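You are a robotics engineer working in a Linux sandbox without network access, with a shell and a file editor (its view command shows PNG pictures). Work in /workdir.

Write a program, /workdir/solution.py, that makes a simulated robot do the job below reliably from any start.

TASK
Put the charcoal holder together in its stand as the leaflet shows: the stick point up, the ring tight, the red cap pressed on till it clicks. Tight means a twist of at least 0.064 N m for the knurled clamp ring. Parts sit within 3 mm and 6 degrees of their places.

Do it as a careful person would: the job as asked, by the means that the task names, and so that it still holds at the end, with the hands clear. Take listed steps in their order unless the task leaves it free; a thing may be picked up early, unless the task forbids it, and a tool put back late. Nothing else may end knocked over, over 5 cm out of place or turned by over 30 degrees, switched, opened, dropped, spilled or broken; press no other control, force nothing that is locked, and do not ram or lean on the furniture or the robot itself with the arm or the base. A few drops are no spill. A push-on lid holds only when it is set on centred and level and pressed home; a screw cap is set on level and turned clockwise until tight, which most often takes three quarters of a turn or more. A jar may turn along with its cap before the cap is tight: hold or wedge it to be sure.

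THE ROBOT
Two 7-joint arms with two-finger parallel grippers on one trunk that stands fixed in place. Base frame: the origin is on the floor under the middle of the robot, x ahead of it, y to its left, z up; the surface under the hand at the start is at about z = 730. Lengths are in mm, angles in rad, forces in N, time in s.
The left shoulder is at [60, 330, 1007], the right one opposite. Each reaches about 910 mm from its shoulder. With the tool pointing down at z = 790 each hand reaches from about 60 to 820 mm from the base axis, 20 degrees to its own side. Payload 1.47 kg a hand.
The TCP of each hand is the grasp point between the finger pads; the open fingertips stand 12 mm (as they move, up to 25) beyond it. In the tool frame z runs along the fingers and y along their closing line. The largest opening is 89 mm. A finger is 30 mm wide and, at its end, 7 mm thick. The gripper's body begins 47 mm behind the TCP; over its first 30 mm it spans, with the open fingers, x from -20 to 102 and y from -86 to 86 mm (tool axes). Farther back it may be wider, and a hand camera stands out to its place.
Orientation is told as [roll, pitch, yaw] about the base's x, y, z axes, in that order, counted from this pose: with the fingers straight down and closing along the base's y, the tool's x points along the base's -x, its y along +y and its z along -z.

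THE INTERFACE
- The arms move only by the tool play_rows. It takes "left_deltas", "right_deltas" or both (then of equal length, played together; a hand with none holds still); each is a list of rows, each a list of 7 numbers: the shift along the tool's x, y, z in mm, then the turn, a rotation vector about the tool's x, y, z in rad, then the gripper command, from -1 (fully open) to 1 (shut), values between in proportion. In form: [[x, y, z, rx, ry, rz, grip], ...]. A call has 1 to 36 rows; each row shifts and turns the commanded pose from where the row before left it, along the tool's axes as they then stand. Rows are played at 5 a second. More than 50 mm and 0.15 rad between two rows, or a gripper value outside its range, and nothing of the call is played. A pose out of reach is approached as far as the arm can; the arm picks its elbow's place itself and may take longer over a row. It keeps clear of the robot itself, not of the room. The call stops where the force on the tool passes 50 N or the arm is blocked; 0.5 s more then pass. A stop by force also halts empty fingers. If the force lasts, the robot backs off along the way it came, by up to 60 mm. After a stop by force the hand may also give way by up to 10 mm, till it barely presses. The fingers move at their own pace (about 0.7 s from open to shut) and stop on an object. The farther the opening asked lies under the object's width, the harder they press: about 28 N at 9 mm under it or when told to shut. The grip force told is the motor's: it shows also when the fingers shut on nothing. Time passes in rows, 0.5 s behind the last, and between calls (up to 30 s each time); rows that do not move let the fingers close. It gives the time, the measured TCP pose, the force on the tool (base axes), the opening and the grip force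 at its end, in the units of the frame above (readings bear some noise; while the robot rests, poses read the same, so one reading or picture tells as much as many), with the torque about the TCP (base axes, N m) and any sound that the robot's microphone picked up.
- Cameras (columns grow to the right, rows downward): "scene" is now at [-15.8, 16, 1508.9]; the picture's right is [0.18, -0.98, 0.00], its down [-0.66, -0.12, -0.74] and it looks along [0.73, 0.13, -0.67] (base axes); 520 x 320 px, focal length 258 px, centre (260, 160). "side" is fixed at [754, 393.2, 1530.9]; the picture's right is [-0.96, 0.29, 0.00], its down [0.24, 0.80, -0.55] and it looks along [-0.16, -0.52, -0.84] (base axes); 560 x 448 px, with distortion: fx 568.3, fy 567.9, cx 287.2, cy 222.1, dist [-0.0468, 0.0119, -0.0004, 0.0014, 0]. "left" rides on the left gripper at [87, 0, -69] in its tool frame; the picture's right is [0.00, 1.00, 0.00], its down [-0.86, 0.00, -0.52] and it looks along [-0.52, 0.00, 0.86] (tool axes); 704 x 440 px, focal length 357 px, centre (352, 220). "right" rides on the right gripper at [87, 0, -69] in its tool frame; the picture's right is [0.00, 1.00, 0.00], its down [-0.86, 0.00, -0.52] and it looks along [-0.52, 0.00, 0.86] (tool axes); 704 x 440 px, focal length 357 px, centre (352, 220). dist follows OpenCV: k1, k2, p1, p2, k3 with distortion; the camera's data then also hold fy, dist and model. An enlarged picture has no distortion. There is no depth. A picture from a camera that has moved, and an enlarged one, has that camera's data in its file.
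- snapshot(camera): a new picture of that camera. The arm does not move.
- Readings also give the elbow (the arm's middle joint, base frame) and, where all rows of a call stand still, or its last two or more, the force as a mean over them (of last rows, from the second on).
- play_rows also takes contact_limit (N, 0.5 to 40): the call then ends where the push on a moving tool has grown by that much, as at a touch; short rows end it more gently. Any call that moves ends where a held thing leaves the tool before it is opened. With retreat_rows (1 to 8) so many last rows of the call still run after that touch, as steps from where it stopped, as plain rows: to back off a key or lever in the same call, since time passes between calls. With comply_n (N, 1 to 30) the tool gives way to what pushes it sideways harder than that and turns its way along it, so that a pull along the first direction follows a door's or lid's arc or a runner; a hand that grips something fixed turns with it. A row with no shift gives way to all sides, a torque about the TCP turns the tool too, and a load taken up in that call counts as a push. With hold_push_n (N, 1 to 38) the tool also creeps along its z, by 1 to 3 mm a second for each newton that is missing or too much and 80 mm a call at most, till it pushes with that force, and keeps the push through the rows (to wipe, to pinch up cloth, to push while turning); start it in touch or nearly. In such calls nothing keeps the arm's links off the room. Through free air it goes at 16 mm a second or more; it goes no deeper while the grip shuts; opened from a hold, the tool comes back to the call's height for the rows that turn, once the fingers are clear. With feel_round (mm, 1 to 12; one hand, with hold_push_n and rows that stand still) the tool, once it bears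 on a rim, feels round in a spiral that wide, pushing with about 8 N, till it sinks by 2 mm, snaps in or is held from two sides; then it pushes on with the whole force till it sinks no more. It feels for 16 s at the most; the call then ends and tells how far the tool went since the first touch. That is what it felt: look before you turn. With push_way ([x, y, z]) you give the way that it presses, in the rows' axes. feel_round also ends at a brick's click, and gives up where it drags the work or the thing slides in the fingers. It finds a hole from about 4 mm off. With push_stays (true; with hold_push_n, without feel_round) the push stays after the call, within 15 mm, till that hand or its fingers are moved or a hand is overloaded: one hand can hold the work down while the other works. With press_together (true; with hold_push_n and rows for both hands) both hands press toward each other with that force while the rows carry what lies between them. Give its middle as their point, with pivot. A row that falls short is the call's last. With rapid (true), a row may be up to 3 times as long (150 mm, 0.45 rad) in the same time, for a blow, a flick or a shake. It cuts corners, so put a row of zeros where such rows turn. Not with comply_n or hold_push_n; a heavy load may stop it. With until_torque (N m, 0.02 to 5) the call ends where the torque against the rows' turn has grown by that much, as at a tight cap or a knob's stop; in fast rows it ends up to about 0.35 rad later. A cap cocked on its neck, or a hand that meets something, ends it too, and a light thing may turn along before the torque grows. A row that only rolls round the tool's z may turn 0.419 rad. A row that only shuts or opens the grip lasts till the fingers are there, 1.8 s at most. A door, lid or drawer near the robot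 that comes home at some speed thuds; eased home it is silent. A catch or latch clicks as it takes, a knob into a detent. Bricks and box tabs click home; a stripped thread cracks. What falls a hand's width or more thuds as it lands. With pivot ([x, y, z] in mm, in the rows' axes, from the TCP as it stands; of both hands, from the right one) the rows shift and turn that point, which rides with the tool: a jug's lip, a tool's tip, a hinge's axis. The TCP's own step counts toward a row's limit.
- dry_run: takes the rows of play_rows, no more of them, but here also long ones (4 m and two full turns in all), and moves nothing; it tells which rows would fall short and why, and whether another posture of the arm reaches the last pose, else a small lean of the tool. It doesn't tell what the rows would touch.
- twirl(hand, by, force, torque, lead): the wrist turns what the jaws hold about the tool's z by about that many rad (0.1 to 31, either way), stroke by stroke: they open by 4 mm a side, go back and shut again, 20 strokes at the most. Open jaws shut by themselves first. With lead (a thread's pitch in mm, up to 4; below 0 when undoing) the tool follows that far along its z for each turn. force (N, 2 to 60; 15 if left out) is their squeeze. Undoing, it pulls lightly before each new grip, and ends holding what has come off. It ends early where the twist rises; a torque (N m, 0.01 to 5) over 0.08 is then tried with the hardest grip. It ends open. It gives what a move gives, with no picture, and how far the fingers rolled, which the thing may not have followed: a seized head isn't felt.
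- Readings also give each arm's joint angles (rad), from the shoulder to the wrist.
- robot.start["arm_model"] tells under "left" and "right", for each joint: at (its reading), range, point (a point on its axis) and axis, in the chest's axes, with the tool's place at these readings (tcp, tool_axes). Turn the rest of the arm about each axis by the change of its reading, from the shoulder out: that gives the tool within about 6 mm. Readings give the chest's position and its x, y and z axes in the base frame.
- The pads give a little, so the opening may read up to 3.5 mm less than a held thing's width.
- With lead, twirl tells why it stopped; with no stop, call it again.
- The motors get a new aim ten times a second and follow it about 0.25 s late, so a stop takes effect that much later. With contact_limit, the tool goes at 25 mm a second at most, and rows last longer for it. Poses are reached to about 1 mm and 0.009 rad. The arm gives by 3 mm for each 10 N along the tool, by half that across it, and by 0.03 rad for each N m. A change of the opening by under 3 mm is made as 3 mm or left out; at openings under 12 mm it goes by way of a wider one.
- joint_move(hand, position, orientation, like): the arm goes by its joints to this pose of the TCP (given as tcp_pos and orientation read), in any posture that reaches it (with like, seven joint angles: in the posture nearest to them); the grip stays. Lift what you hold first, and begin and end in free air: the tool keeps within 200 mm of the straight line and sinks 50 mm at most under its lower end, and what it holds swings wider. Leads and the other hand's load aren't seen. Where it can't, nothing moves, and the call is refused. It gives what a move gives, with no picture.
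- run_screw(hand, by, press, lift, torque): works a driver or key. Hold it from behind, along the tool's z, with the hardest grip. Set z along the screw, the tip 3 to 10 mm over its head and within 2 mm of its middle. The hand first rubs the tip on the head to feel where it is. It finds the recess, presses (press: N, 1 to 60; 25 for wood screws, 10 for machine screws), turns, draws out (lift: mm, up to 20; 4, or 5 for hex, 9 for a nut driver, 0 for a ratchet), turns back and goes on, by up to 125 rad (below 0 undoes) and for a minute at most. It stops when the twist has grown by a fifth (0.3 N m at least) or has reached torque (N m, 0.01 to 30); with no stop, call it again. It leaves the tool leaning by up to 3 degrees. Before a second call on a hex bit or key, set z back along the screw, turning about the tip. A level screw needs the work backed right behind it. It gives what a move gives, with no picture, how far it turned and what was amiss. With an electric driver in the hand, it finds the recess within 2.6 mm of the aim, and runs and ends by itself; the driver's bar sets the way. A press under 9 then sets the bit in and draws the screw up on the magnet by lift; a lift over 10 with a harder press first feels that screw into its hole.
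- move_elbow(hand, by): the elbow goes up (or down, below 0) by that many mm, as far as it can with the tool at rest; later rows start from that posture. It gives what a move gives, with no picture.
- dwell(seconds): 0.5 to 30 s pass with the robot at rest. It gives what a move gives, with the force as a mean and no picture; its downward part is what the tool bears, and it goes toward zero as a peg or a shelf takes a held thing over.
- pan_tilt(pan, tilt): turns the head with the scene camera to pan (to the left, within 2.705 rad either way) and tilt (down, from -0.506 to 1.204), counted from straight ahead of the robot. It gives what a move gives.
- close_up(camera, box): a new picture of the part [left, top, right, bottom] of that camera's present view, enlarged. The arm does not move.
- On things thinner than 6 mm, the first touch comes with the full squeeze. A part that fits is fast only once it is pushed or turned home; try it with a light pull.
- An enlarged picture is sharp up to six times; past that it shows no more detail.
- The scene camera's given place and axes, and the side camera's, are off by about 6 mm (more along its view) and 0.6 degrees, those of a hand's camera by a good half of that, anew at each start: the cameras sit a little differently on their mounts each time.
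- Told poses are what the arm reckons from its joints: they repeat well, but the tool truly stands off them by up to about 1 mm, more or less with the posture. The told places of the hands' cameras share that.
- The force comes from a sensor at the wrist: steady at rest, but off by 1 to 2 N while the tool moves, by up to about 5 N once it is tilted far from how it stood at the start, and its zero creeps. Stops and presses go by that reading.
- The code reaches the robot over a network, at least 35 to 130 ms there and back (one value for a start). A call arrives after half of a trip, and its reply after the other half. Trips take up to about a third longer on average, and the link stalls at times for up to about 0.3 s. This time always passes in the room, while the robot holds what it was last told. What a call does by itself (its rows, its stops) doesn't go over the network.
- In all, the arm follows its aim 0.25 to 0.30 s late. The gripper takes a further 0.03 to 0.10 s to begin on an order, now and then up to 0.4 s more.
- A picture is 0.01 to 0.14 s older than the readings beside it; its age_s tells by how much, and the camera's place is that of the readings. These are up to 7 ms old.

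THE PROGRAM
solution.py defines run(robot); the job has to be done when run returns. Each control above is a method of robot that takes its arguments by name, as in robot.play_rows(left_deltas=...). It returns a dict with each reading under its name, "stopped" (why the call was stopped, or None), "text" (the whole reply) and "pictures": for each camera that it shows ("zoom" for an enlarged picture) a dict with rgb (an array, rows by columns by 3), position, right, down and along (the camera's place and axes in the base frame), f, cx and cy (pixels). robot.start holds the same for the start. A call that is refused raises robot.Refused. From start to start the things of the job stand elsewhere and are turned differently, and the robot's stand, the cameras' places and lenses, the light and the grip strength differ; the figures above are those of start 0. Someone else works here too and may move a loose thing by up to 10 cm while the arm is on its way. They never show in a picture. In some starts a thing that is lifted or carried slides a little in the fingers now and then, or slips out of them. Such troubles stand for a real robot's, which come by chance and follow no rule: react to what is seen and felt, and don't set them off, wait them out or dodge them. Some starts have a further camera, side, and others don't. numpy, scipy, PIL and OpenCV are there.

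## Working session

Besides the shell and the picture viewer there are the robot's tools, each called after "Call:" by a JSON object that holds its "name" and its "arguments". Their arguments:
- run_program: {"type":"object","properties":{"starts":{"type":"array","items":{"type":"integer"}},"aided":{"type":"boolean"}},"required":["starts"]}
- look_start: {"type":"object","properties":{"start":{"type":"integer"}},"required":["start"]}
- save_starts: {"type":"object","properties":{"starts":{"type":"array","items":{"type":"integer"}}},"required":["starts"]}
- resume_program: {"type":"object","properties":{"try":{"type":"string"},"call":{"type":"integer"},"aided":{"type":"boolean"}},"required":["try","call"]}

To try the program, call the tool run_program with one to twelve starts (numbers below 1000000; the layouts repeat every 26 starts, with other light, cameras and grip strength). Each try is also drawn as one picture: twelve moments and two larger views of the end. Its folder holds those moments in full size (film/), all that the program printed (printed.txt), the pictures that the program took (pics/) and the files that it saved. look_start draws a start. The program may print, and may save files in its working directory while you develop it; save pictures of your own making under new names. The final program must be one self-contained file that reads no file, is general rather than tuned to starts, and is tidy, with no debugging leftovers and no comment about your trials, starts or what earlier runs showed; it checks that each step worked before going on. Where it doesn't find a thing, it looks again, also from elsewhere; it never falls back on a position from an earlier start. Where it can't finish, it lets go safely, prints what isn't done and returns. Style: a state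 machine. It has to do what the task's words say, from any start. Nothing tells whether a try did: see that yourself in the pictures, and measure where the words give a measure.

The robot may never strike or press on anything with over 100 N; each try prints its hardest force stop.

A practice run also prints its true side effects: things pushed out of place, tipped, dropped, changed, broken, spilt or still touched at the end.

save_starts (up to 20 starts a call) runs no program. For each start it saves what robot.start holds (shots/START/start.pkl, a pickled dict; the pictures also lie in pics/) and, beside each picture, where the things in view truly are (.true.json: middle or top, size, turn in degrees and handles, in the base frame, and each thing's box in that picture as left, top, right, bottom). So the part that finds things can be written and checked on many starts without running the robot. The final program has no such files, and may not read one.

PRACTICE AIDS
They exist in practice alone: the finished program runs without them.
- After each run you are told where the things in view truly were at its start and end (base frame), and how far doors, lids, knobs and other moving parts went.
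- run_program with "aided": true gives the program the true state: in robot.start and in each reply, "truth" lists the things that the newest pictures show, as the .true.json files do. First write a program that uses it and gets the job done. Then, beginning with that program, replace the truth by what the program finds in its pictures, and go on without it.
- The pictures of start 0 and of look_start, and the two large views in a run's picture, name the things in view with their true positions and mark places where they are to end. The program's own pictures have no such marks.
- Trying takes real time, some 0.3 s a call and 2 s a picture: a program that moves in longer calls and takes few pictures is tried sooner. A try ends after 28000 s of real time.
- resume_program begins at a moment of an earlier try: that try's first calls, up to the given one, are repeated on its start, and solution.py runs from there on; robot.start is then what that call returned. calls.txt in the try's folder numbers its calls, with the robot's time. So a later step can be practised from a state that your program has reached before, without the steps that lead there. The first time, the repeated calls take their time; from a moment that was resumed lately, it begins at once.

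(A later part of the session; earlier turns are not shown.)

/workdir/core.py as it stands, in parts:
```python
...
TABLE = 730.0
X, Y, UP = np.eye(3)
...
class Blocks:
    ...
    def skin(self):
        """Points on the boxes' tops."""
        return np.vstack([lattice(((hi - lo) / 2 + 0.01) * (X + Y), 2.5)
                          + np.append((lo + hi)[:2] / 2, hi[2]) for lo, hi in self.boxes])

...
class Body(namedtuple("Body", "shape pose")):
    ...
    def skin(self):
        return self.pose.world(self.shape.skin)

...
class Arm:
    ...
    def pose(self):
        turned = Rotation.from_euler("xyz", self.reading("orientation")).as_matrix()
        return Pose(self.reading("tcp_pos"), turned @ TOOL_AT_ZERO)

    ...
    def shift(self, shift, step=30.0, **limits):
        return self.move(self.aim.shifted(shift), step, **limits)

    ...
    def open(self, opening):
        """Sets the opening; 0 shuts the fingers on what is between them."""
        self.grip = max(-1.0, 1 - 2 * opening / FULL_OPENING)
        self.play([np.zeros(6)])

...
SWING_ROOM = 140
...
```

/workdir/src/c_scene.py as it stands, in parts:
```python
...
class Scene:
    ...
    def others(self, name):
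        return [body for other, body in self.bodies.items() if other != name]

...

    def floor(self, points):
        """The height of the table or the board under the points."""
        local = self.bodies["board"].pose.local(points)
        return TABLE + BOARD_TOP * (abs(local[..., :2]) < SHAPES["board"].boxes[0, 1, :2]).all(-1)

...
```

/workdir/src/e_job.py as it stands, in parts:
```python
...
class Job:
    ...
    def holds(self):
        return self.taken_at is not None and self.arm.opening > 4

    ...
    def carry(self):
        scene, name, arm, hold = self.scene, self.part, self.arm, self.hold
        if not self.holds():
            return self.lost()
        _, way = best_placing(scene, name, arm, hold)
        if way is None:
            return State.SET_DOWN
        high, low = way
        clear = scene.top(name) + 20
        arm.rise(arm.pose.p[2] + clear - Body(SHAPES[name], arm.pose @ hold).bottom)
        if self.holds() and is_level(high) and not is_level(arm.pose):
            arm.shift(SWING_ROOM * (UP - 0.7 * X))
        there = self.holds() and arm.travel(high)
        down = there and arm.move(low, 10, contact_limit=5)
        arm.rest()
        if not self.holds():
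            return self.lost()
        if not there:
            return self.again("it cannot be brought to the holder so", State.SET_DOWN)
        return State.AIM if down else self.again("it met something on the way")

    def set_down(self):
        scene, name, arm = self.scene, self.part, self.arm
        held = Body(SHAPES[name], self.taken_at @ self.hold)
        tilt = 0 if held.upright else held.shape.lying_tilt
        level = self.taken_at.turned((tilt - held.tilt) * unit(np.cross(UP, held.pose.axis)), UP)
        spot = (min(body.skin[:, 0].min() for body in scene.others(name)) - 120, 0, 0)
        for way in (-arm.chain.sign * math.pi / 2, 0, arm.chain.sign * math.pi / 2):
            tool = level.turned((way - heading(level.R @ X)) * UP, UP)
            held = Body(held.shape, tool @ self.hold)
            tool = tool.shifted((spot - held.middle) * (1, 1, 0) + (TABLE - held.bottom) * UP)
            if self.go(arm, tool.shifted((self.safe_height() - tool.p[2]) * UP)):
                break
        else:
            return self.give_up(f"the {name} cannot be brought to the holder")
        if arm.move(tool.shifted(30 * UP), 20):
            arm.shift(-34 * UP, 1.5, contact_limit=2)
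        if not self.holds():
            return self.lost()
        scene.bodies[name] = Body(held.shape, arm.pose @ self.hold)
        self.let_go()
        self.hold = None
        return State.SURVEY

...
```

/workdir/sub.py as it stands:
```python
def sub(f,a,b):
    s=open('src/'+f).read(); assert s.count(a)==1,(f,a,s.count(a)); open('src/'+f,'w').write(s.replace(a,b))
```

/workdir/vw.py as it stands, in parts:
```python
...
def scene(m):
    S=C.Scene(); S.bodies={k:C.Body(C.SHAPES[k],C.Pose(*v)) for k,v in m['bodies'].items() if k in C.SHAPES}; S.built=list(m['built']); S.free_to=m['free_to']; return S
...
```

```bash
cd /workdir; cut -c1-230 runs/032_start139/log.txt | sed -n 20,140p
```

```text
15 play_rows left_deltas=1 -> [730.6, -39.0, 909.1] F[0.0, 0.2, 0.0] T[-0.03, -0.03, -0.01] w40.2/0.0 q[ 0.7  0.8 -0.2  1.2 -0.2  0.6  0.7] t22.0
16 dwell seconds=0.5
17 close_up camera=left box=[276, 247, 420, 336]
   FIT barrel q=0.82 moved=[-0.6 -0.4 -0.5] mid=[730.1 -39.7 781.1] tilt=0.1 err=[ 0.1  0.3 -0.9] true_tilt=0
18 play_rows left_deltas=5 contact_limit=6 -> [730.5, -39.9, 866.1] F[-0.1, -0.1, 0.0] T[0.01, -0.03, 0.02] w40.2/0.1 q[ 0.7  0.9 -0.2  1.3 -0.2  0.6  0.8] t25.8
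19 dwell seconds=0.5
20 close_up camera=left box=[263, 259, 429, 362]
   FIT barrel q=0.83 moved=[-0.2  0.1 -0.1] mid=[729.9 -39.6 781. ] tilt=0.1 err=[-0.1  0.4 -1. ] true_tilt=0
21 play_rows left_deltas=1 contact_limit=6 -> [730.4, -39.8, 866.0] F[0.0, -0.4, -0.2] T[0.05, -0.04, 0.04] w40.2/0.0 q[ 0.7  0.9 -0.2  1.3 -0.2  0.6  0.8] t28.0
   PLAN left 40.0 tilt 0.55 along 58
== grasp barrel left 22
22 play_rows left_deltas=12 contact_limit=5 -> [729.5, -39.8, 811.2] F[-0.2, -0.5, 0.1] T[0.07, -0.05, 0.04] w40.2/0.1 q[ 0.7  1.  -0.3  1.3 -0.2  0.5  0.8] t31.1
23 play_rows left_deltas=1 -> [729.7, -39.5, 811.1] F[-0.2, -0.5, 0.3] T[0.05, -0.03, 0.03] w19.9/28.1 q[ 0.7  1.  -0.3  1.3 -0.2  0.5  0.8] t32.1
24 play_rows left_deltas=5 -> [729.7, -39.3, 831.4] F[0.0, -0.3, -0.4] T[0.05, -0.04, 0.02] w19.9/28.3 q[ 0.7  0.9 -0.2  1.3 -0.2  0.5  0.8] t33.8
INJECTED move barrel carry [ 5.5 82.   0. ]
== carry barrel left 28
25 play_rows left_deltas=3 -> [729.3, -39.9, 916.6] F[-0.1, -0.4, -0.1] T[0.04, -0.02, 0.03] w19.9/27.7 q[ 0.7  0.8 -0.2  1.2 -0.2  0.7  0.7] t35.2
26 joint_move hand=left -> [660.4, 307.6, 916.5] F[0.2, 0.0, -0.3] T[-0.01, -0.01, 0.0] w19.9/27.8 q[ 0.   0.2  0.   2.2  0.1  0.2 -0.1] t37.3
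27 play_rows left_deltas=6 contact_limit=5 -> [660.8, 307.4, 869.3] F[-0.1, 0.1, 0.3] T[-0.01, -0.03, -0.01] w0.0/20.6 q[ 0.   0.3  0.   2.2  0.1  0.1 -0.1] t39.7 STOP stopped in row 6 (left hand): the held thing left the tool; th
28 dwell seconds=0.5
29 play_rows left_deltas=1 -> [660.8, 307.7, 869.3] F[0.2, 0.0, 0.2] T[0.0, 0.02, 0.0] w31.8/0.1 q[ 0.   0.3  0.   2.2  0.1  0.1 -0.1] t42.0
30 play_rows left_deltas=2 -> [660.6, 307.2, 899.7] F[-0.2, -0.2, -0.2] T[0.02, -0.07, 0.02] w31.8/0.0 q[ 0.   0.3  0.   2.2  0.1  0.2 -0.1] t43.1
31 dwell seconds=4
barrel: it has left the fingers
== survey barrel left 40
32 joint_move hand=left -> [580.4, -0.1, 1010.4] F[-0.1, 0.2, 0.0] T[-0.04, -0.04, -0.02] w31.8/0.0 q[ 0.7  0.2 -0.   1.9 -0.5  0.7  1. ] t49.7
33 play_rows left_deltas=1 -> [580.2, 0.3, 1010.0] F[-0.3, 0.2, 0.0] T[-0.01, -0.07, -0.01] w88.5/0.1 q[ 0.7  0.2 -0.   1.9 -0.5  0.7  1. ] t51.4
34 dwell seconds=0.5
35 snapshot camera=left
36 close_up camera=left box=[0, 51, 183, 166]
   FIT barrel q=0.79 moved=[-0.4 -0.3  0.3] mid=[739.6 308.7 740.4] tilt=90.0 err=[0.6 0.7 0.4] true_tilt=90
   FIT barrel q=0.79 moved=[-0.3 -0.2  0.3] mid=[739.6 308.7 740.4] tilt=90.0 err=[0.6 0.7 0.4] true_tilt=90
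   FIT barrel q=0.79 moved=[-0.4 -0.4  0.3] mid=[739.6 308.7 740.4] tilt=89.9 err=[0.6 0.7 0.4] true_tilt=90
   FIT barrel q=0.28 moved=[ 0.7 -0.2 -0.1] mid=[739.3 308.1 739.9] tilt=90.0 err=[ 0.3  0.1 -0.1] true_tilt=90
   FIT barrel q=0.27 moved=[-0.3  0.1  0.1] mid=[739.1 302.8 740.1] tilt=89.9 err=[ 0.1 -5.2  0.1] true_tilt=90
   FIT barrel q=0.27 moved=[-0.5  0.7 -0. ] mid=[739. 303. 740.] tilt=90.0 err=[ 0. -5. -0.] true_tilt=90
   FIT barrel q=0.23 moved=[-0.1 -0.  -0.1] mid=[739.  302.6 739.9] tilt=89.9 err=[ 0.  -5.4 -0.1] true_tilt=90
37 play_rows left_deltas=3 -> [579.9, 89.5, 1010.6] F[-0.2, -0.4, 0.3] T[0.05, -0.02, 0.04] w88.5/0.0 q[ 0.6  0.  -0.1  2.1 -0.4  0.6  0.8] t56.7
38 dwell seconds=0.5
39 close_up camera=left box=[34, 42, 247, 175]
   FIT barrel q=0.77 moved=[-0.1 -0.1  0.1] mid=[739.5 308.5 740.6] tilt=89.8 err=[0.5 0.5 0.6] true_tilt=90
   FIT barrel q=0.77 moved=[-0.1 -0.   0.1] mid=[739.5 308.5 740.6] tilt=89.8 err=[0.5 0.5 0.6] true_tilt=90
   FIT barrel q=0.77 moved=[-0.1 -0.1  0.1] mid=[739.5 308.5 740.6] tilt=89.8 err=[0.5 0.5 0.6] true_tilt=90
   FIT barrel q=0.26 moved=[ 0.1  0.4 -0.4] mid=[739.3 308.3 739.7] tilt=89.9 err=[ 0.3  0.3 -0.3] true_tilt=90
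   FIT barrel q=0.19 moved=[-0.2 -0.6  0.5] mid=[738.8 302.  740.5] tilt=90.0 err=[-0.2 -6.   0.5] true_tilt=90
   FIT barrel q=0.19 moved=[-0.2 -0.5  0.2] mid=[738.9 302.1 740.3] tilt=89.9 err=[-0.1 -5.9  0.3] true_tilt=90
   FIT barrel q=0.20 moved=[-0.  -0.  -0.1] mid=[739.  302.6 740. ] tilt=89.9 err=[ 0.  -5.4 -0. ] true_tilt=90
== approach barrel left 51
40 joint_move hand=left -> [718.9, 308.7, 899.6] F[-0.1, 0.0, 0.1] T[0.0, -0.03, 0.01] w88.5/0.0 q[ 0.   0.7 -0.   1.2  0.   1.2  0. ] t89.8
41 play_rows left_deltas=1 -> [719.0, 308.4, 899.6] F[-0.5, -0.1, 0.4] T[0.02, -0.08, 0.0] w40.2/0.0 q[ 0.   0.7 -0.   1.2  0.   1.2  0. ] t91.4
42 dwell seconds=0.5
43 close_up camera=left box=[198, 32, 497, 219]
   FIT barrel q=0.63 moved=[ 0.1 -0.3 -0.3] mid=[739.6 308.2 740.3] tilt=89.8 err=[0.6 0.2 0.3] true_tilt=90
44 play_rows left_deltas=12 contact_limit=6 -> [720.0, 308.2, 784.2] F[-0.1, -0.4, 0.3] T[0.05, -0.02, 0.01] w40.2/0.0 q[ 0.   0.9 -0.   1.3  0.   1.   0. ] t98.0
45 dwell seconds=0.5
46 close_up camera=left box=[119, 72, 571, 354]
   FIT barrel q=0.69 moved=[-0.9 -0.1 -0.3] mid=[738.7 308.1 740. ] tilt=89.8 err=[-0.3  0.1  0. ] true_tilt=90
47 play_rows left_deltas=1 contact_limit=6 -> [718.6, 307.9, 784.2] F[-0.3, -0.3, 0.6] T[0.04, -0.05, 0.0] w40.2/0.2 q[ 0.   0.9 -0.   1.3  0.   1.   0. ] t100.2
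   PLAN left 40.0 tilt 1.57 along 27
== grasp barrel left 118
48 play_rows left_deltas=7 contact_limit=4 -> [718.5, 308.8, 759.9] F[-0.5, -0.4, 0.3] T[0.05, -0.08, 0.0] w40.2/0.0 q[ 0.   0.9 -0.   1.3  0.   0.9  0. ] t102.2
49 play_rows left_deltas=9 contact_limit=2 -> [718.7, 308.5, 753.9] F[-0.7, -0.2, 0.5] T[0.05, -0.07, 0.01] w40.2/0.1 q[ 0.   0.9 -0.   1.3  0.   0.9  0. ] t104.7
50 play_rows left_deltas=1 -> [718.8, 308.8, 754.8] F[0.2, 0.2, 2.8] T[0.09, -0.02, 0.01] w22.8/27.9 q[ 0.   0.9 -0.   1.3  0.   0.9  0. ] t105.8
51 play_rows left_deltas=4 -> [718.6, 308.3, 773.3] F[-0.3, 0.0, 0.6] T[0.0, -0.05, -0.01] w22.8/27.7 q[ 0.   0.9 -0.   1.3  0.   1.   0. ] t107.2
== carry barrel left 123
== set_down barrel left 123
52 play_rows left_deltas=6 -> [718.9, 308.4, 939.0] F[-0.3, -0.3, 0.3] T[0.05, -0.06, 0.0] w22.8/28.0 q[ 0.   0.7 -0.   1.1  0.   1.3  0. ] t109.2
53 joint_move hand=left -> [510.0, -19.9, 939.5] F[-0.1, -0.5, 0.1] T[0.07, -0.03, 0.01] w22.8/27.4 q[ 0.7  0.4 -0.   1.7  0.   1.1  2.2] t112.5
54 play_rows left_deltas=8 -> [510.6, -19.6, 784.3] F[-0.4, -0.2, 0.6] T[0.02, -0.06, 0.01] w22.8/28.2 q[ 0.7  0.6 -0.   1.8  0.   0.8  2.2] t114.8
55 play_rows left_deltas=23 contact_limit=2 -> [510.3, -19.8, 755.7] F[-0.5, -0.2, 0.8] T[0.04, -0.09, 0.01] w22.8/27.8 q[ 0.7  0.6 -0.   1.8  0.   0.7  2.2] t119.7 STOP stopped in row 21 (left hand): the force on the tool changed
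56 play_rows left_deltas=1 -> [510.3, -19.8, 755.7] F[-0.6, -0.5, 0.6] T[0.08, -0.1, 0.01] w41.3/0.0 q[ 0.7  0.6 -0.   1.8  0.   0.7  2.2] t120.7
57 play_rows left_deltas=4 -> [510.4, -19.6, 770.7] F[-0.4, -0.2, 0.5] T[0.03, -0.06, 0.01] w41.3/0.0 q[ 0.7  0.6 -0.   1.8  0.   0.7  2.2] t122.2
== survey barrel left 137
58 play_rows left_deltas=5 -> [509.8, -19.2, 899.3] F[-0.3, -0.1, 0.5] T[0.02, -0.06, 0.0] w41.3/0.1 q[ 0.7  0.4 -0.   1.7  0.   1.   2.2] t123.8
59 joint_move hand=left -> [579.6, 0.2, 1010.1] F[-0.5, -0.3, 0.7] T[0.04, -0.04, 0.03] w41.3/0.0 q[ 0.7  0.2 -0.1  1.9 -0.5  0.7  0.9] t126.1
60 play_rows left_deltas=1 -> [579.7, 0.1, 1009.9] F[-0.6, -0.3, 0.2] T[0.04, -0.08, 0.03] w88.9/0.0 q[ 0.7  0.2 -0.1  1.9 -0.5  0.7  1. ] t127.4
61 dwell seconds=0.5
62 snapshot camera=left
63 close_up camera=left box=[290, 289, 407, 363]
   FIT barrel q=0.79 moved=[-0.   0.5  0.1] mid=[510.9   0.7 740.5] tilt=90.0 err=[0.9 0.7 0.5] true_tilt=90
   FIT barrel q=0.79 moved=[0.1 0.5 0.1] mid=[510.9   0.6 740.4] tilt=90.0 err=[0.9 0.6 0.4] true_tilt=90
   FIT barrel q=0.35 moved=[-0.1  0.8  0.6] mid=[513.9   0.7 740.9] tilt=90.0 err=[3.9 0.7 0.9] true_tilt=90
   FIT barrel q=0.27 moved=[-0.4  0.3  0. ] mid=[511.5   0.6 740. ] tilt=90.0 err=[1.5 0.6 0. ] true_tilt=90
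64 close_up camera=left box=[290, 289, 407, 362]
   FIT barrel q=0.68 moved=[-1.5 -0.  -7.9] mid=[512.2   1.  744.6] tilt=102.4 err=[2.2 1.  4.6] true_tilt=90
   FIT barrel q=0.79 moved=[-0.5  0.1 -3.9] mid=[511.7   0.3 742.9] tilt=96.2 err=[1.7 0.3 2.9] true_tilt=90
   FIT barrel q=0.70 moved=[-0.8  0.2 -6.4] mid=[512.   1. 744.] tilt=101.6 err=[2. 1. 4.] true_tilt=90
   FIT barrel q=0.71 moved=[ 0.1  0.7 -2.8] mid=[511.9   1.  743.5] tilt=101.0 err=[1.9 1.  3.5] true_tilt=90
   FIT barrel q=0.61 moved=[-1.2 -0.2 -5.6] mid=[513.6   0.6 748.8] tilt=105.1 err=[3.6 0.6 8.8] true_tilt=90
   FIT barrel q=0.73 moved=[-0.2  0.7 -1.9] mid=[511.8   0.1 743.5] tilt=87.5 err=[1.8 0.1 3.5] true_tilt=90
   FIT barrel q=0.83 moved=[-0.  -0.  -1.2] mid=[511.2   0.5 741.5] tilt=93.1 err=[1.2 0.5 1.5] true_tilt=90
   FIT barrel q=0.83 moved=[ 0.1  0.2 -0.9] mid=[511.2   0.6 741.4] tilt=92.6 err=[1.2 0.6 1.4] true_tilt=90
   FIT barrel q=0.42 moved=[-0.  -1.  -0.4] mid=[522.    3.6 770.5] tilt=43.9 err=[12.   3.6 30.5] true_tilt=90
   FIT barrel q=0.69 moved=[-2.6  0.1 -5.2] mid=[512.2   1.  744.5] tilt=101.8 err=[2.2 1.  4.5] true_tilt=90
   FIT barrel q=0.39 moved=[-0.3 -0.3 -0.7] mid=[521.1   2.1 769. ] tilt=47.2 err=[11.1  2.1 29. ] true_tilt=90
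   FIT barrel q=0.42 moved=[-1.   0.7 -1.5] mid=[518.3   1.2 765.5] tilt=50.7 err=[ 8.3  1.2 25.5] true_tilt=90
   FIT barrel q=0.32 moved=[-0.4  0.1  0.1] mid=[521.1   3.2 770.2] tilt=45.3 err=[11.1  3.2 30.2] true_tilt=90
65 close_up camera=left box=[281, 288, 398, 362]
   FIT barrel q=0.37 moved=[-0.8 -2.9  0.5] mid=[521.6   4.4 773.2] tilt=41.5 err=[11.6  4.4 33.2] true_tilt=90
   FIT barrel q=0.31 moved=[-0.3 -0.   0.1] mid=[522.5  10.  775.3] tilt=32.2 err=[12.5 10.  35.3] true_tilt=90
66 play_rows left_deltas=3 -> [580.2, 89.5, 1010.8] F[-0.1, -0.3, 0.4] T[0.05, -0.01, 0.03] w88.9/0.1 q[ 0.6  0.  -0.2  2.1 -0.4  0.6  0.8] t140.4
67 dwell seconds=0.5
68 close_up camera=left box=[369, 286, 502, 369]
   FIT barrel q=0.75 moved=[-0.   0.4 -0.1] mid=[510.6   0.8 739.6] tilt=95.5 err=[ 0.6  0.8 -0.4] true_tilt=90
   FIT barrel q=0.73 moved=[0.  0.1 0.2] mid=[510.5   0.8 739.2] tilt=96.2 err=[ 0.5  0.8 -0.8] true_tilt=90
   FIT barrel q=0.75 moved=[0.1 0.4 0.5] mid=[510.6   0.8 739.6] tilt=95.4 err=[ 0.6  0.8 -0.4] true_tilt=90
   FIT barrel q=0.73 moved=[0.1 0.1 0.2] mid=[510.5   0.8 739.2] tilt=96.1 err=[ 0.5  0.8 -0.8] true_tilt=90
   FIT barrel q=0.73 moved=[-1.1  0.5 -4. ] mid=[510.7   0.8 739.8] tilt=96.0 err=[ 0.7  0.8 -0.2] true_tilt=90
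   FIT barrel q=0.71 moved=[-0.3  0.1 -1.1] mid=[510.4   0.9 738.9] tilt=95.7 err=[ 0.4  0.9 -1.1] true_tilt=90
   FIT barrel q=0.75 moved=[ 0.  -0.1  0.3] mid=[510.9   0.6 740.6] tilt=90.0 err=[0.9 0.6 0.6] true_tilt=90
   FIT barrel q=0.75 moved=[ 0.  -0.1  0.2] mid=[510.9   0.6 740.7] tilt=90.0 err=[0.9 0.6 0.7] true_tilt=90
   FIT barrel q=0.77 moved=[0.3 0.4 1.2] mid=[511.    0.6 740.8] tilt=92.3 err=[1.  0.6 0.8] true_tilt=90
   FIT barrel q=0.78 moved=[0.2 0.1 0.6] mid=[511.    0.6 740.8] tilt=93.1 err=[1.  0.6 0.8] true_tilt=90
   FIT barrel q=0.73 moved=[-2.4 -0.1  0.2] mid=[510.8   0.6 740.2] tilt=90.0 err=[0.8 0.6 0.2] true_tilt=90
== approach barrel left 162
69 joint_move hand=left -> [510.9, 35.3, 899.8] F[-0.3, -0.4, 0.2] T[0.07, -0.08, 0.02] w88.9/0.0 q[0.5 0.2 0.  2.  0.2 0.8 2. ] t152.0
70 play_rows left_deltas=1 -> [510.7, 35.2, 899.6] F[-0.4, -0.3, 0.3] T[0.05, -0.08, 0.02] w39.5/0.1 q[0.5 0.2 0.  2.  0.2 0.8 2. ] t153.3
71 dwell seconds=0.5
72 close_up camera=left box=[216, 74, 478, 238]
   FIT barrel q=0.60 moved=[-1.5  0.9 -0.5] mid=[509.6   1.5 740.3] tilt=89.9 err=[-0.4  1.5  0.3] true_tilt=90
73 play_rows left_deltas=12 contact_limit=6 -> [509.6, 36.6, 786.5] F[-0.2, -0.4, 0.8] T[0.09, -0.05, 0.01] w39.5/0.0 q[0.5 0.4 0.1 2.1 0.3 0.6 1.9] t159.9
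```

View /workdir/runs/032_start139/film.png

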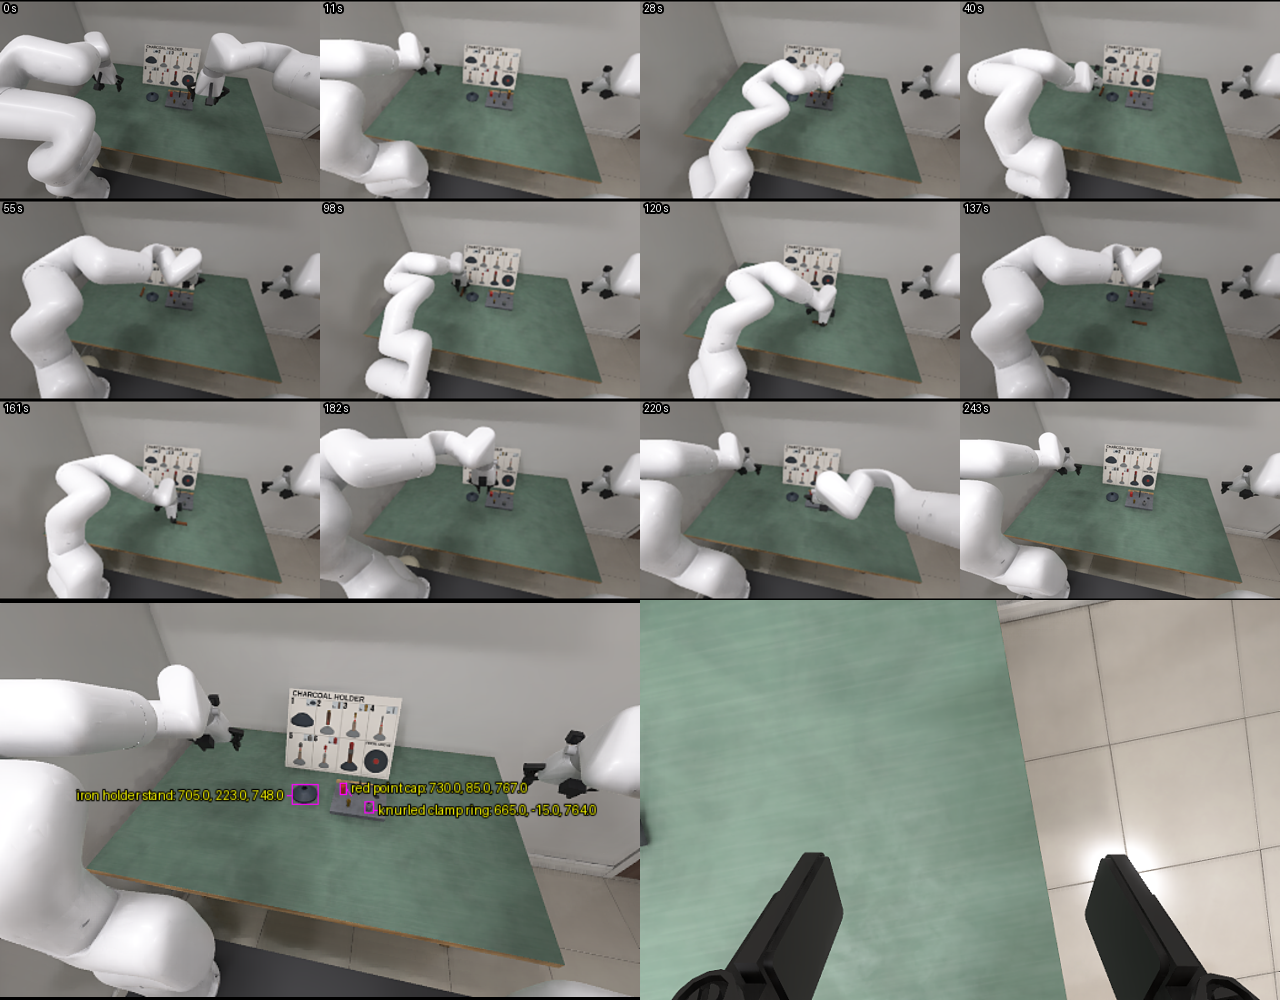

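```bash
cd /workdir && cut -c1-330 runs/032_start139/log.txt | sed -n 140,175p; cut -c1-200 runs/032_start134/log.txt | awk '/== approach collet/{f=1} f' | head -30;  cut -c1-200 runs/032_start136/log.txt | sed -n 14,75p | grep -v "^[0-9]* dwell"
```

```text
73 play_rows left_deltas=12 contact_limit=6 -> [509.6, 36.6, 786.5] F[-0.2, -0.4, 0.8] T[0.09, -0.05, 0.01] w39.5/0.0 q[0.5 0.4 0.1 2.1 0.3 0.6 1.9] t159.9
74 dwell seconds=0.5
75 close_up camera=left box=[195, 197, 495, 384]
   FIT barrel q=0.72 moved=[-0.  -1.3 -0.7] mid=[509.5   0.3 739.6] tilt=89.9 err=[-0.5  0.3 -0.4] true_tilt=90
76 play_rows left_deltas=1 contact_limit=6 -> [510.0, 35.2, 786.5] F[-0.3, -0.5, 0.5] T[0.11, -0.07, 0.01] w39.5/0.0 q[0.5 0.4 0.1 2.1 0.3 0.6 1.9] t162.2
   PLAN left 40.0 tilt 1.37 along 78
== grasp barrel left 180
77 play_rows left_deltas=6 contact_limit=4 -> [509.1, 35.3, 762.6] F[-0.6, -0.6, 0.5] T[0.12, -0.12, 0.02] w39.5/0.1 q[0.5 0.5 0.1 2.1 0.3 0.5 1.9] t164.0
78 play_rows left_deltas=9 contact_limit=2 -> [509.9, 34.9, 756.4] F[0.0, -0.3, 0.7] T[0.1, -0.03, 0.01] w39.5/0.1 q[0.5 0.5 0.1 2.1 0.3 0.5 1.9] t166.8 STOP stopped in row 9 (left hand): the force on the tool changed by as much as was asked; the commanded pose now lies on the row's line, as far along as the tool got HEARD None
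79 play_rows left_deltas=1 -> [509.8, 34.5, 757.2] F[-1.3, 0.1, 3.6] T[0.07, -0.01, 0.02] w22.8/27.8 q[0.5 0.5 0.1 2.1 0.3 0.5 1.9] t168.0
80 play_rows left_deltas=4 -> [509.5, 35.1, 776.0] F[-0.5, -0.6, 0.1] T[0.1, -0.1, 0.02] w22.8/27.9 q[0.5 0.5 0.1 2.1 0.3 0.5 1.9] t169.5
== carry barrel left 186
81 play_rows left_deltas=4 -> [510.2, 35.1, 867.2] F[-0.6, -0.4, 0.2] T[0.1, -0.11, 0.01] w22.8/28.1 q[0.5 0.3 0.  2.  0.2 0.8 1.9] t171.0
82 play_rows left_deltas=6 -> [412.1, 35.0, 1007.7] F[-0.7, -0.4, 0.1] T[0.09, -0.14, 0.02] w22.8/28.2 q[ 0.5 -0.1  0.1  2.1  0.2  1.1  2.1] t172.9
REFUSED joint_move {'position': array([ 576.6,  219.4, 1060.8]), 'like': array([-0. , -0.2, -0. ,  2.4,  1.9,  0.8, -2.3])} it found no way there; nothing moved
83 joint_move hand=left -> [474.5, 100.3, 1043.5] F[-0.7, -0.4, 0.5] T[0.07, -0.06, 0.01] w0.0/22.7 q[ 0.5 -0.1  0.   2.  -0.1  1.1  0.7] t175.5 STOP stopped (left hand): the held thing left the tool; the commanded pose is now the measured one HEARD thud, thud, thud, thud
84 dwell seconds=0.5 STOP None HEARD thud, thud
85 play_rows left_deltas=1 -> [475.2, 100.3, 1044.7] F[-0.3, -0.4, 0.4] T[0.06, -0.05, 0.0] w31.8/0.0 q[ 0.5 -0.1  0.   2.  -0.1  1.2  0.7] t177.8
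86 dwell seconds=4
barrel: it has left the fingers
== survey barrel left 198
87 joint_move hand=left -> [579.9, 0.1, 1009.6] F[-0.5, -0.8, 0.7] T[0.07, -0.03, 0.05] w31.8/0.0 q[ 0.8  0.2 -0.1  1.9 -0.5  0.7  0.9] t183.7
88 play_rows left_deltas=1 -> [580.1, 0.4, 1010.0] F[-0.6, -0.4, 0.2] T[0.06, -0.08, 0.03] w88.5/0.1 q[ 0.8  0.2 -0.1  1.9 -0.5  0.7  0.9] t185.0
89 dwell seconds=0.5
90 snapshot camera=left
barrel: not in sight
== check barrel left 203
91 joint_move hand=left -> [705.2, 222.0, 906.6] F[-0.7, -0.7, 0.1] T[0.09, -0.09, 0.06] w88.5/0.0 q[ 0.1  0.4  0.   2.  -0.   0.2  0. ] t189.9
92 play_rows left_deltas=1 -> [705.4, 222.5, 907.0] F[-0.4, -0.8, 0.6] T[0.11, -0.04, 0.08] w60.5/0.1 q[ 0.1  0.4  0.   2.  -0.   0.2  0. ] t191.3
93 dwell seconds=0.5
94 close_up camera=left box=[288, 265, 406, 338]
95 joint_move hand=left -> [616.6, 237.3, 906.6] F[-0.3, -0.5, 0.0] T[0.08, -0.07, 0.04] w60.5/0.0 q[ 0.1  0.1  0.   2.3 -0.   0.1  0. ] t193.8
96 play_rows left_deltas=1 -> [616.6, 237.1, 906.7] F[-0.4, -0.7, 0.0] T[0.09, -0.08, 0.06] w60.5/0.1 q[ 0.1  0.1  0.   2.3 -0.   0.1  0. ] t194.7
97 dwell seconds=0.5
98 close_up camera=left box=[283, 111, 412, 192]
   FIT barrel q=0.16 moved=[  3.8  -1.3 -12.4] mid=[709.3 220.8 779.6] tilt=0.2 err=[616.3 278.8 629.6] true_tilt=90
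== approach collet left 85
collet: no hand can get at it as it seems to lie
   PLAN left 40.0 tilt 0.55 along 58
== survey collet left 87
55 play_rows left_deltas=1 -> [562.4, 221.3, 913.2] F[-0.6, 0.0, 0.0] T[-0.01, -0.09, 0.01] w60.3/0.0 q[ 0.2 -0.   0.   2.5  0.   0.  -0. ] t82.1
56 joint_move hand=left -> [579.9, -0.7, 1010.5] F[-0.5, 0.2, -0.3] T[-0.04, -0.1, -0.02] w60.3/0.1 q[ 0.8  0.2 -0.1  1.9 -0.5  0.7  0.9] t84.1
57 play_rows left_deltas=1 -> [579.9, 0.3, 1010.7] F[-0.4, -0.3, -0.3] T[0.02, -0.09, 0.03] w88.7/0.0 q[ 0.8  0.2 -0.1  1.9 -0.5  0.7  0.9] t85.1
58 dwell seconds=0.5
59 snapshot camera=left
60 close_up camera=left box=[235, 194, 352, 268]
   FIT collet q=0.71 moved=[0.2 0.  0.1] mid=[615.9  55.2 763.4] tilt=0.1 err=[0.9 0.2 0.4] true_tilt=0
== approach collet left 97
61 joint_move hand=left -> [615.9, 54.6, 913.3] F[-0.2, -0.1, 0.0] T[0.01, -0.03, 0.02] w88.7/0.0 q[ 0.4  0.3  0.1  2.1 -0.   0.2  0. ] t90.0
62 play_rows left_deltas=1 -> [616.3, 55.1, 913.1] F[-0.1, -0.1, -0.2] T[-0.01, -0.04, 0.01] w36.0/0.1 q[ 0.4  0.3  0.1  2.1 -0.   0.2  0. ] t91.1
63 dwell seconds=0.5
64 close_up camera=left box=[291, 248, 408, 321]
   FIT collet q=0.80 moved=[ 0.2 -0.3  0.5] mid=[616.1  54.9 763.9] tilt=0.1 err=[ 1.1 -0.1  0.9] true_tilt=0
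65 play_rows left_deltas=10 contact_limit=6 -> [616.0, 55.0, 818.3] F[-0.1, -0.3, -0.2] T[0.02, -0.04, 0.04] w36.0/0.2 q[ 0.5  0.5  0.   2.1 -0.  -0.   0. ] t96.8
66 dwell seconds=0.5
67 close_up camera=left box=[285, 282, 412, 361]
   FIT collet q=0.80 moved=[-0.3  0.2  0.1] mid=[615.8  55.1 763.9] tilt=0.1 err=[0.8 0.1 0.9] true_tilt=0
68 play_rows left_deltas=1 contact_limit=6 -> [615.9, 55.0, 818.1] F[0.1, -0.3, -0.1] T[0.02, 0.0, 0.03] w36.0/0.0 q[ 0.5  0.5  0.   2.1 -0.  -0.   0. ] t98.9
   PLAN left 36.0 tilt 0.55 along 22
== grasp collet left 105
69 play_rows left_deltas=6 contact_limit=5 -> [615.0, 55.7, 790.2] F[-0.2, -0.4, 0.2] T[0.04, -0.03, 0.04] w36.0/0.1 q[ 0.5  0.6 -0.   2.1 -0.  -0.1  0. ] t100.7
70 play_rows left_deltas=1 -> [614.9, 55.8, 790.2] F[-0.2, -0.6, 0.2] T[0.05, -0.1, 0.07] w15.7/27.6 q[ 0.5  0.6 -0.   2.1 -0.  -0.1  0. ] t101.8
71 play_rows left_deltas=4 -> [614.9, 55.7, 809.2] F[-0.1, -0.7, -0.5] T[0.06, -0.04, 0.06] w15.7/27.7 q[ 0.5  0.5  0.   2.1 -0.  -0.   0. ] t103.2
INJECTED move collet carry [79.6 22.5  0. ]
== carry collet left 109
72 play_rows left_deltas=3 -> [614.7, 55.8, 894.4] F[0.2, -0.3, -0.4] T[0.01, 0.0, 0.02] w15.7/28.1 q[ 0.4  0.3  0.   2.1 -0.   0.2  0. ] t104.4
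12 snapshot camera=left
13 close_up camera=left box=[510, 172, 628, 246]
   FIT barrel q=0.73 moved=[-0.4  0.3 -0.1] mid=[ 631.4 -190.7  781.5] tilt=0.3 err=[ 1.4 -0.7 -0.5] true_tilt=0
   FIT barrel q=0.73 moved=[-0.1  0.4 -0.1] mid=[ 631.4 -190.8  781.4] tilt=0.3 err=[ 1.4 -0.8 -0.6] true_tilt=0
   FIT barrel q=0.72 moved=[ 0.3  0.4 -0.1] mid=[ 631.4 -190.7  781.5] tilt=0.3 err=[ 1.4 -0.7 -0.5] true_tilt=0
   FIT barrel q=0.73 moved=[-0.3 -2.1 -0.1] mid=[ 631.4 -190.7  781.5] tilt=0.3 err=[ 1.4 -0.7 -0.5] true_tilt=0
   FIT barrel q=0.72 moved=[-0.4 -2.3 -0.1] mid=[ 631.4 -190.7  781.6] tilt=0.3 err=[ 1.4 -0.7 -0.4] true_tilt=0
   FIT barrel q=0.72 moved=[ 0.6 -2.2 -0.1] mid=[ 631.4 -190.6  781.6] tilt=0.3 err=[ 1.4 -0.6 -0.4] true_tilt=0
   FIT barrel q=0.23 moved=[-0.6  2.1  0.2] mid=[ 630.1 -190.   782.4] tilt=0.4 err=[0.1 0.  0.4] true_tilt=0
INJECTED move barrel approach [-11.5  44.3   0. ]
== approach barrel left 19
14 joint_move hand=left -> [619.7, -146.6, 908.8] F[0.3, 0.1, 0.3] T[0.0, 0.04, -0.04] w88.9/0.0 q[ 0.5  0.7  0.2  1.5  0.2  0.5 -0.5] t22.4
15 play_rows left_deltas=1 -> [619.7, -146.2, 908.3] F[0.1, 0.1, 0.1] T[0.0, 0.0, -0.02] w39.5/0.1 q[ 0.5  0.7  0.2  1.5  0.2  0.5 -0.5] t23.6
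17 close_up camera=left box=[280, 244, 431, 339]
   FIT barrel q=0.06 moved=[ 2.4  6.  -0. ] mid=[ 622.3 -140.5  781.4] tilt=0.3 err=[-7.7 49.5 -0.6] true_tilt=0
barrel: it is not where it was
   PLAN left 40.0 tilt 0.55 along 58
== survey barrel left 22
18 joint_move hand=left -> [660.3, 140.4, 1010.4] F[0.2, 0.1, -0.1] T[-0.02, 0.03, -0.02] w39.5/0.1 q[ 0.4  0.2 -0.1  1.9 -0.3  0.6  0.6] t27.1
19 play_rows left_deltas=1 -> [660.3, 139.9, 1010.3] F[0.0, 0.1, 0.2] T[-0.02, 0.03, -0.02] w88.5/0.0 q[ 0.4  0.2 -0.1  1.9 -0.3  0.6  0.6] t28.2
21 snapshot camera=left
22 close_up camera=left box=[510, 209, 631, 285]
   FIT barrel q=0.19 moved=[-7.9  0.4  0.2] mid=[668.2 -80.9 740.3] tilt=90.0 err=[ 38.2 109.1 -41.7] true_tilt=0
23 close_up camera=left box=[536, 207, 679, 296]
   FIT barrel q=0.70 moved=[-0.3 -5.9 -0.7] mid=[ 671.4 -128.8  740.5] tilt=89.6 err=[ 41.4  61.2 -41.5] true_tilt=0
   FIT barrel q=0.71 moved=[-0.2  3.7 -0.3] mid=[ 671.4 -114.9  742.7] tilt=86.1 err=[ 41.4  75.1 -39.3] true_tilt=0
   FIT barrel q=0.70 moved=[-0.5  1.8 -1.2] mid=[ 671.5 -121.4  743.2] tilt=93.4 err=[ 41.5  68.6 -38.8] true_tilt=0
   FIT barrel q=0.70 moved=[ 0.2 -7.8 -0.4] mid=[ 671.5 -132.8  743.2] tilt=85.2 err=[ 41.5  57.2 -38.8] true_tilt=0
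   FIT barrel q=0.67 moved=[-0.6  1.1 -1.2] mid=[ 671.6 -119.8  746.7] tilt=98.5 err=[ 41.6  70.2 -35.3] true_tilt=0
   FIT barrel q=0.68 moved=[-0.4 -6.8  0.1] mid=[ 671.6 -119.8  745.8] tilt=82.4 err=[ 41.6  70.2 -36.2] true_tilt=0
   FIT barrel q=0.62 moved=[-0.5 -2.3  0. ] mid=[ 671.7 -109.9  748.7] tilt=78.2 err=[ 41.7  80.1 -33.3] true_tilt=0
   FIT barrel q=0.53 moved=[-0.4  3.8  0.7] mid=[ 671.8 -106.3  751.8] tilt=75.1 err=[ 41.8  83.7 -30.2] true_tilt=0
24 close_up camera=left box=[510, 201, 657, 293]
   FIT barrel q=0.54 moved=[ 0.2  0.5 -2.7] mid=[671.4 -81.  738.4] tilt=88.6 err=[ 41.4 109.  -43.6] true_tilt=0
   FIT barrel q=0.56 moved=[ 0.1  0.9 -1.9] mid=[671.5 -80.4 741.1] tilt=92.7 err=[ 41.5 109.6 -40.9] true_tilt=0
   FIT barrel q=0.42 moved=[ 0.3  1.5 -0.6] mid=[672.2 -82.5 757.2] tilt=116.2 err=[ 42.2 107.5 -24.8] true_tilt=0
   FIT barrel q=0.48 moved=[ 0.2  7.9 -1.5] mid=[671.7 -76.  746.9] tilt=101.3 err=[ 41.7 114.  -35.1] true_tilt=0
   FIT barrel q=0.34 moved=[ 0.3 -0.  -0.7] mid=[672.3 -82.5 757.4] tilt=116.3 err=[ 42.3 107.5 -24.6] true_tilt=0
   FIT barrel q=0.35 moved=[ 0.7  7.6 -1.2] mid=[685.  -75.  755.7] tilt=112.1 err=[ 55.  115.  -26.3] true_tilt=0
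25 close_up camera=left box=[521, 192, 678, 290]
   FIT barrel q=0.24 moved=[-0.8  8.9  0.2] mid=[685.3 -78.5 775.3] tilt=35.8 err=[ 55.3 111.5  -6.7] true_tilt=0
   FIT barrel q=0.22 moved=[0.6 7.6 1.4] mid=[685.6 -69.6 776.6] tilt=34.5 err=[ 55.6 120.4  -5.4] true_tilt=0
barrel: not in sight
== survey barrel left 42
26 joint_move hand=left -> [599.8, 440.5, 999.7] F[0.1, 0.0, -0.1] T[0.01, 0.02, 0.0] w88.5/0.1 q[ 0.1 -0.  -0.3  2.2 -0.   0.6  0. ] t40.5
27 joint_move hand=right -> [660.2, -141.2, 1009.6] F[-0.6, -0.3, -0.3] T[0.04, -0.08, 0.04] w88.9/0.0 q[ 0.4  0.2 -0.1  1.9 -0.3  0.6  0.6] t42.7
28 play_rows right_deltas=1 -> [660.0, -140.3, 1009.9] F[-0.3, -0.4, -0.1] T[0.06, -0.05, 0.04] w88.9/0.2 q[ 0.4  0.2 -0.1  1.9 -0.3  0.6  0.6] t44.2
30 snapshot camera=right
31 close_up camera=right box=[343, 256, 461, 329]
   FIT barrel q=0.79 moved=[-2.2 -1.4 -0.2] mid=[ 629.9 -190.   781.6] tilt=0.1 err=[-0.1  0.  -0.4] true_tilt=0
   FIT barrel q=0.64 moved=[-2.1 -1.2 -0.1] mid=[ 629.8 -189.8  781.6] tilt=0.3 err=[-0.2  0.2 -0.4] true_tilt=0
   FIT barrel q=0.79 moved=[-2.2 -1.6 -0.2] mid=[ 629.9 -190.   781.6] tilt=0.1 err=[-0.1  0.  -0.4] true_tilt=0
   FIT barrel q=0.60 moved=[-2.4 -0.5 -0. ] mid=[ 630.1 -189.8  782. ] tilt=0.1 err=[ 0.1  0.2 -0. ] true_tilt=0
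== approach barrel right 50
32 joint_move hand=right -> [629.6, -189.9, 908.2] F[-0.2, -0.1, -0.6] T[0.02, -0.06, 0.02] w88.9/0.1 q[ 0.5  0.2 -0.2  2.2 -0.4  0.2  0.6] t49.1
33 play_rows right_deltas=1 -> [629.6, -189.7, 908.1] F[-0.1, -0.1, -0.1] T[0.02, -0.02, 0.01] w39.9/0.1 q[ 0.5  0.2 -0.2  2.2 -0.4  0.2  0.6] t50.3
35 close_up camera=right box=[276, 238, 416, 325]
   FIT barrel q=0.85 moved=[ 0.2 -0.1 -0.1] mid=[ 630.1 -190.1  781.6] tilt=0.1 err=[ 0.1 -0.1 -0.4] true_tilt=0
```

```bash
cd /workdir && python - <<'E'
from sub import sub
sub('e_job.py','''            arm.shift(SWING_ROOM * (UP - 0.7 * X))
''','''            back = np.clip(arm.pose.p[0] - scene.free_spot(name)[0], 0, 100)
            arm.shift(SWING_ROOM * UP - back * X)
''')
sub('e_job.py','''        spot = (min(body.skin[:, 0].min() for body in scene.others(name)) - 120, 0, 0)
''','''        spot = scene.free_spot(name)
''')
sub('c_scene.py','''    def floor(self, points):''','''    def free_spot(self, name):
        """A place on the table well before all things, that one left out."""
        return np.array([min(body.skin[:, 0].min() for body in self.others(name)) - 120, 0, TABLE])

    def floor(self, points):''')
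E
cat > x_lean.py <<'E'

def setup(job,rec):
    import random
    rnd=random.Random(int(abs(rec.start['right_tcp_pos'][1]*1000+rec.start['left_tcp_pos'][0]*10))+SEED)
    dropped=set(); carry=job.carry
    def dropping():
        name,arm=job.part,job.arm
        if name not in dropped and job.holds():
            dropped.add(name); a=rnd.uniform(0,7); r=rnd.uniform(1.5,5)
            d=np.array([r*math.cos(a),r*math.sin(a),rnd.uniform(20,90)])
            arm.shift(d); arm.open(arm.opening+10); arm.open(0)
            print('INJECTED drop',name,d,file=rec.log)
        return carry()
    job.carry=dropping
SEED=0
E
./build.sh dev x_lean.py
```

```text
(no output)
```

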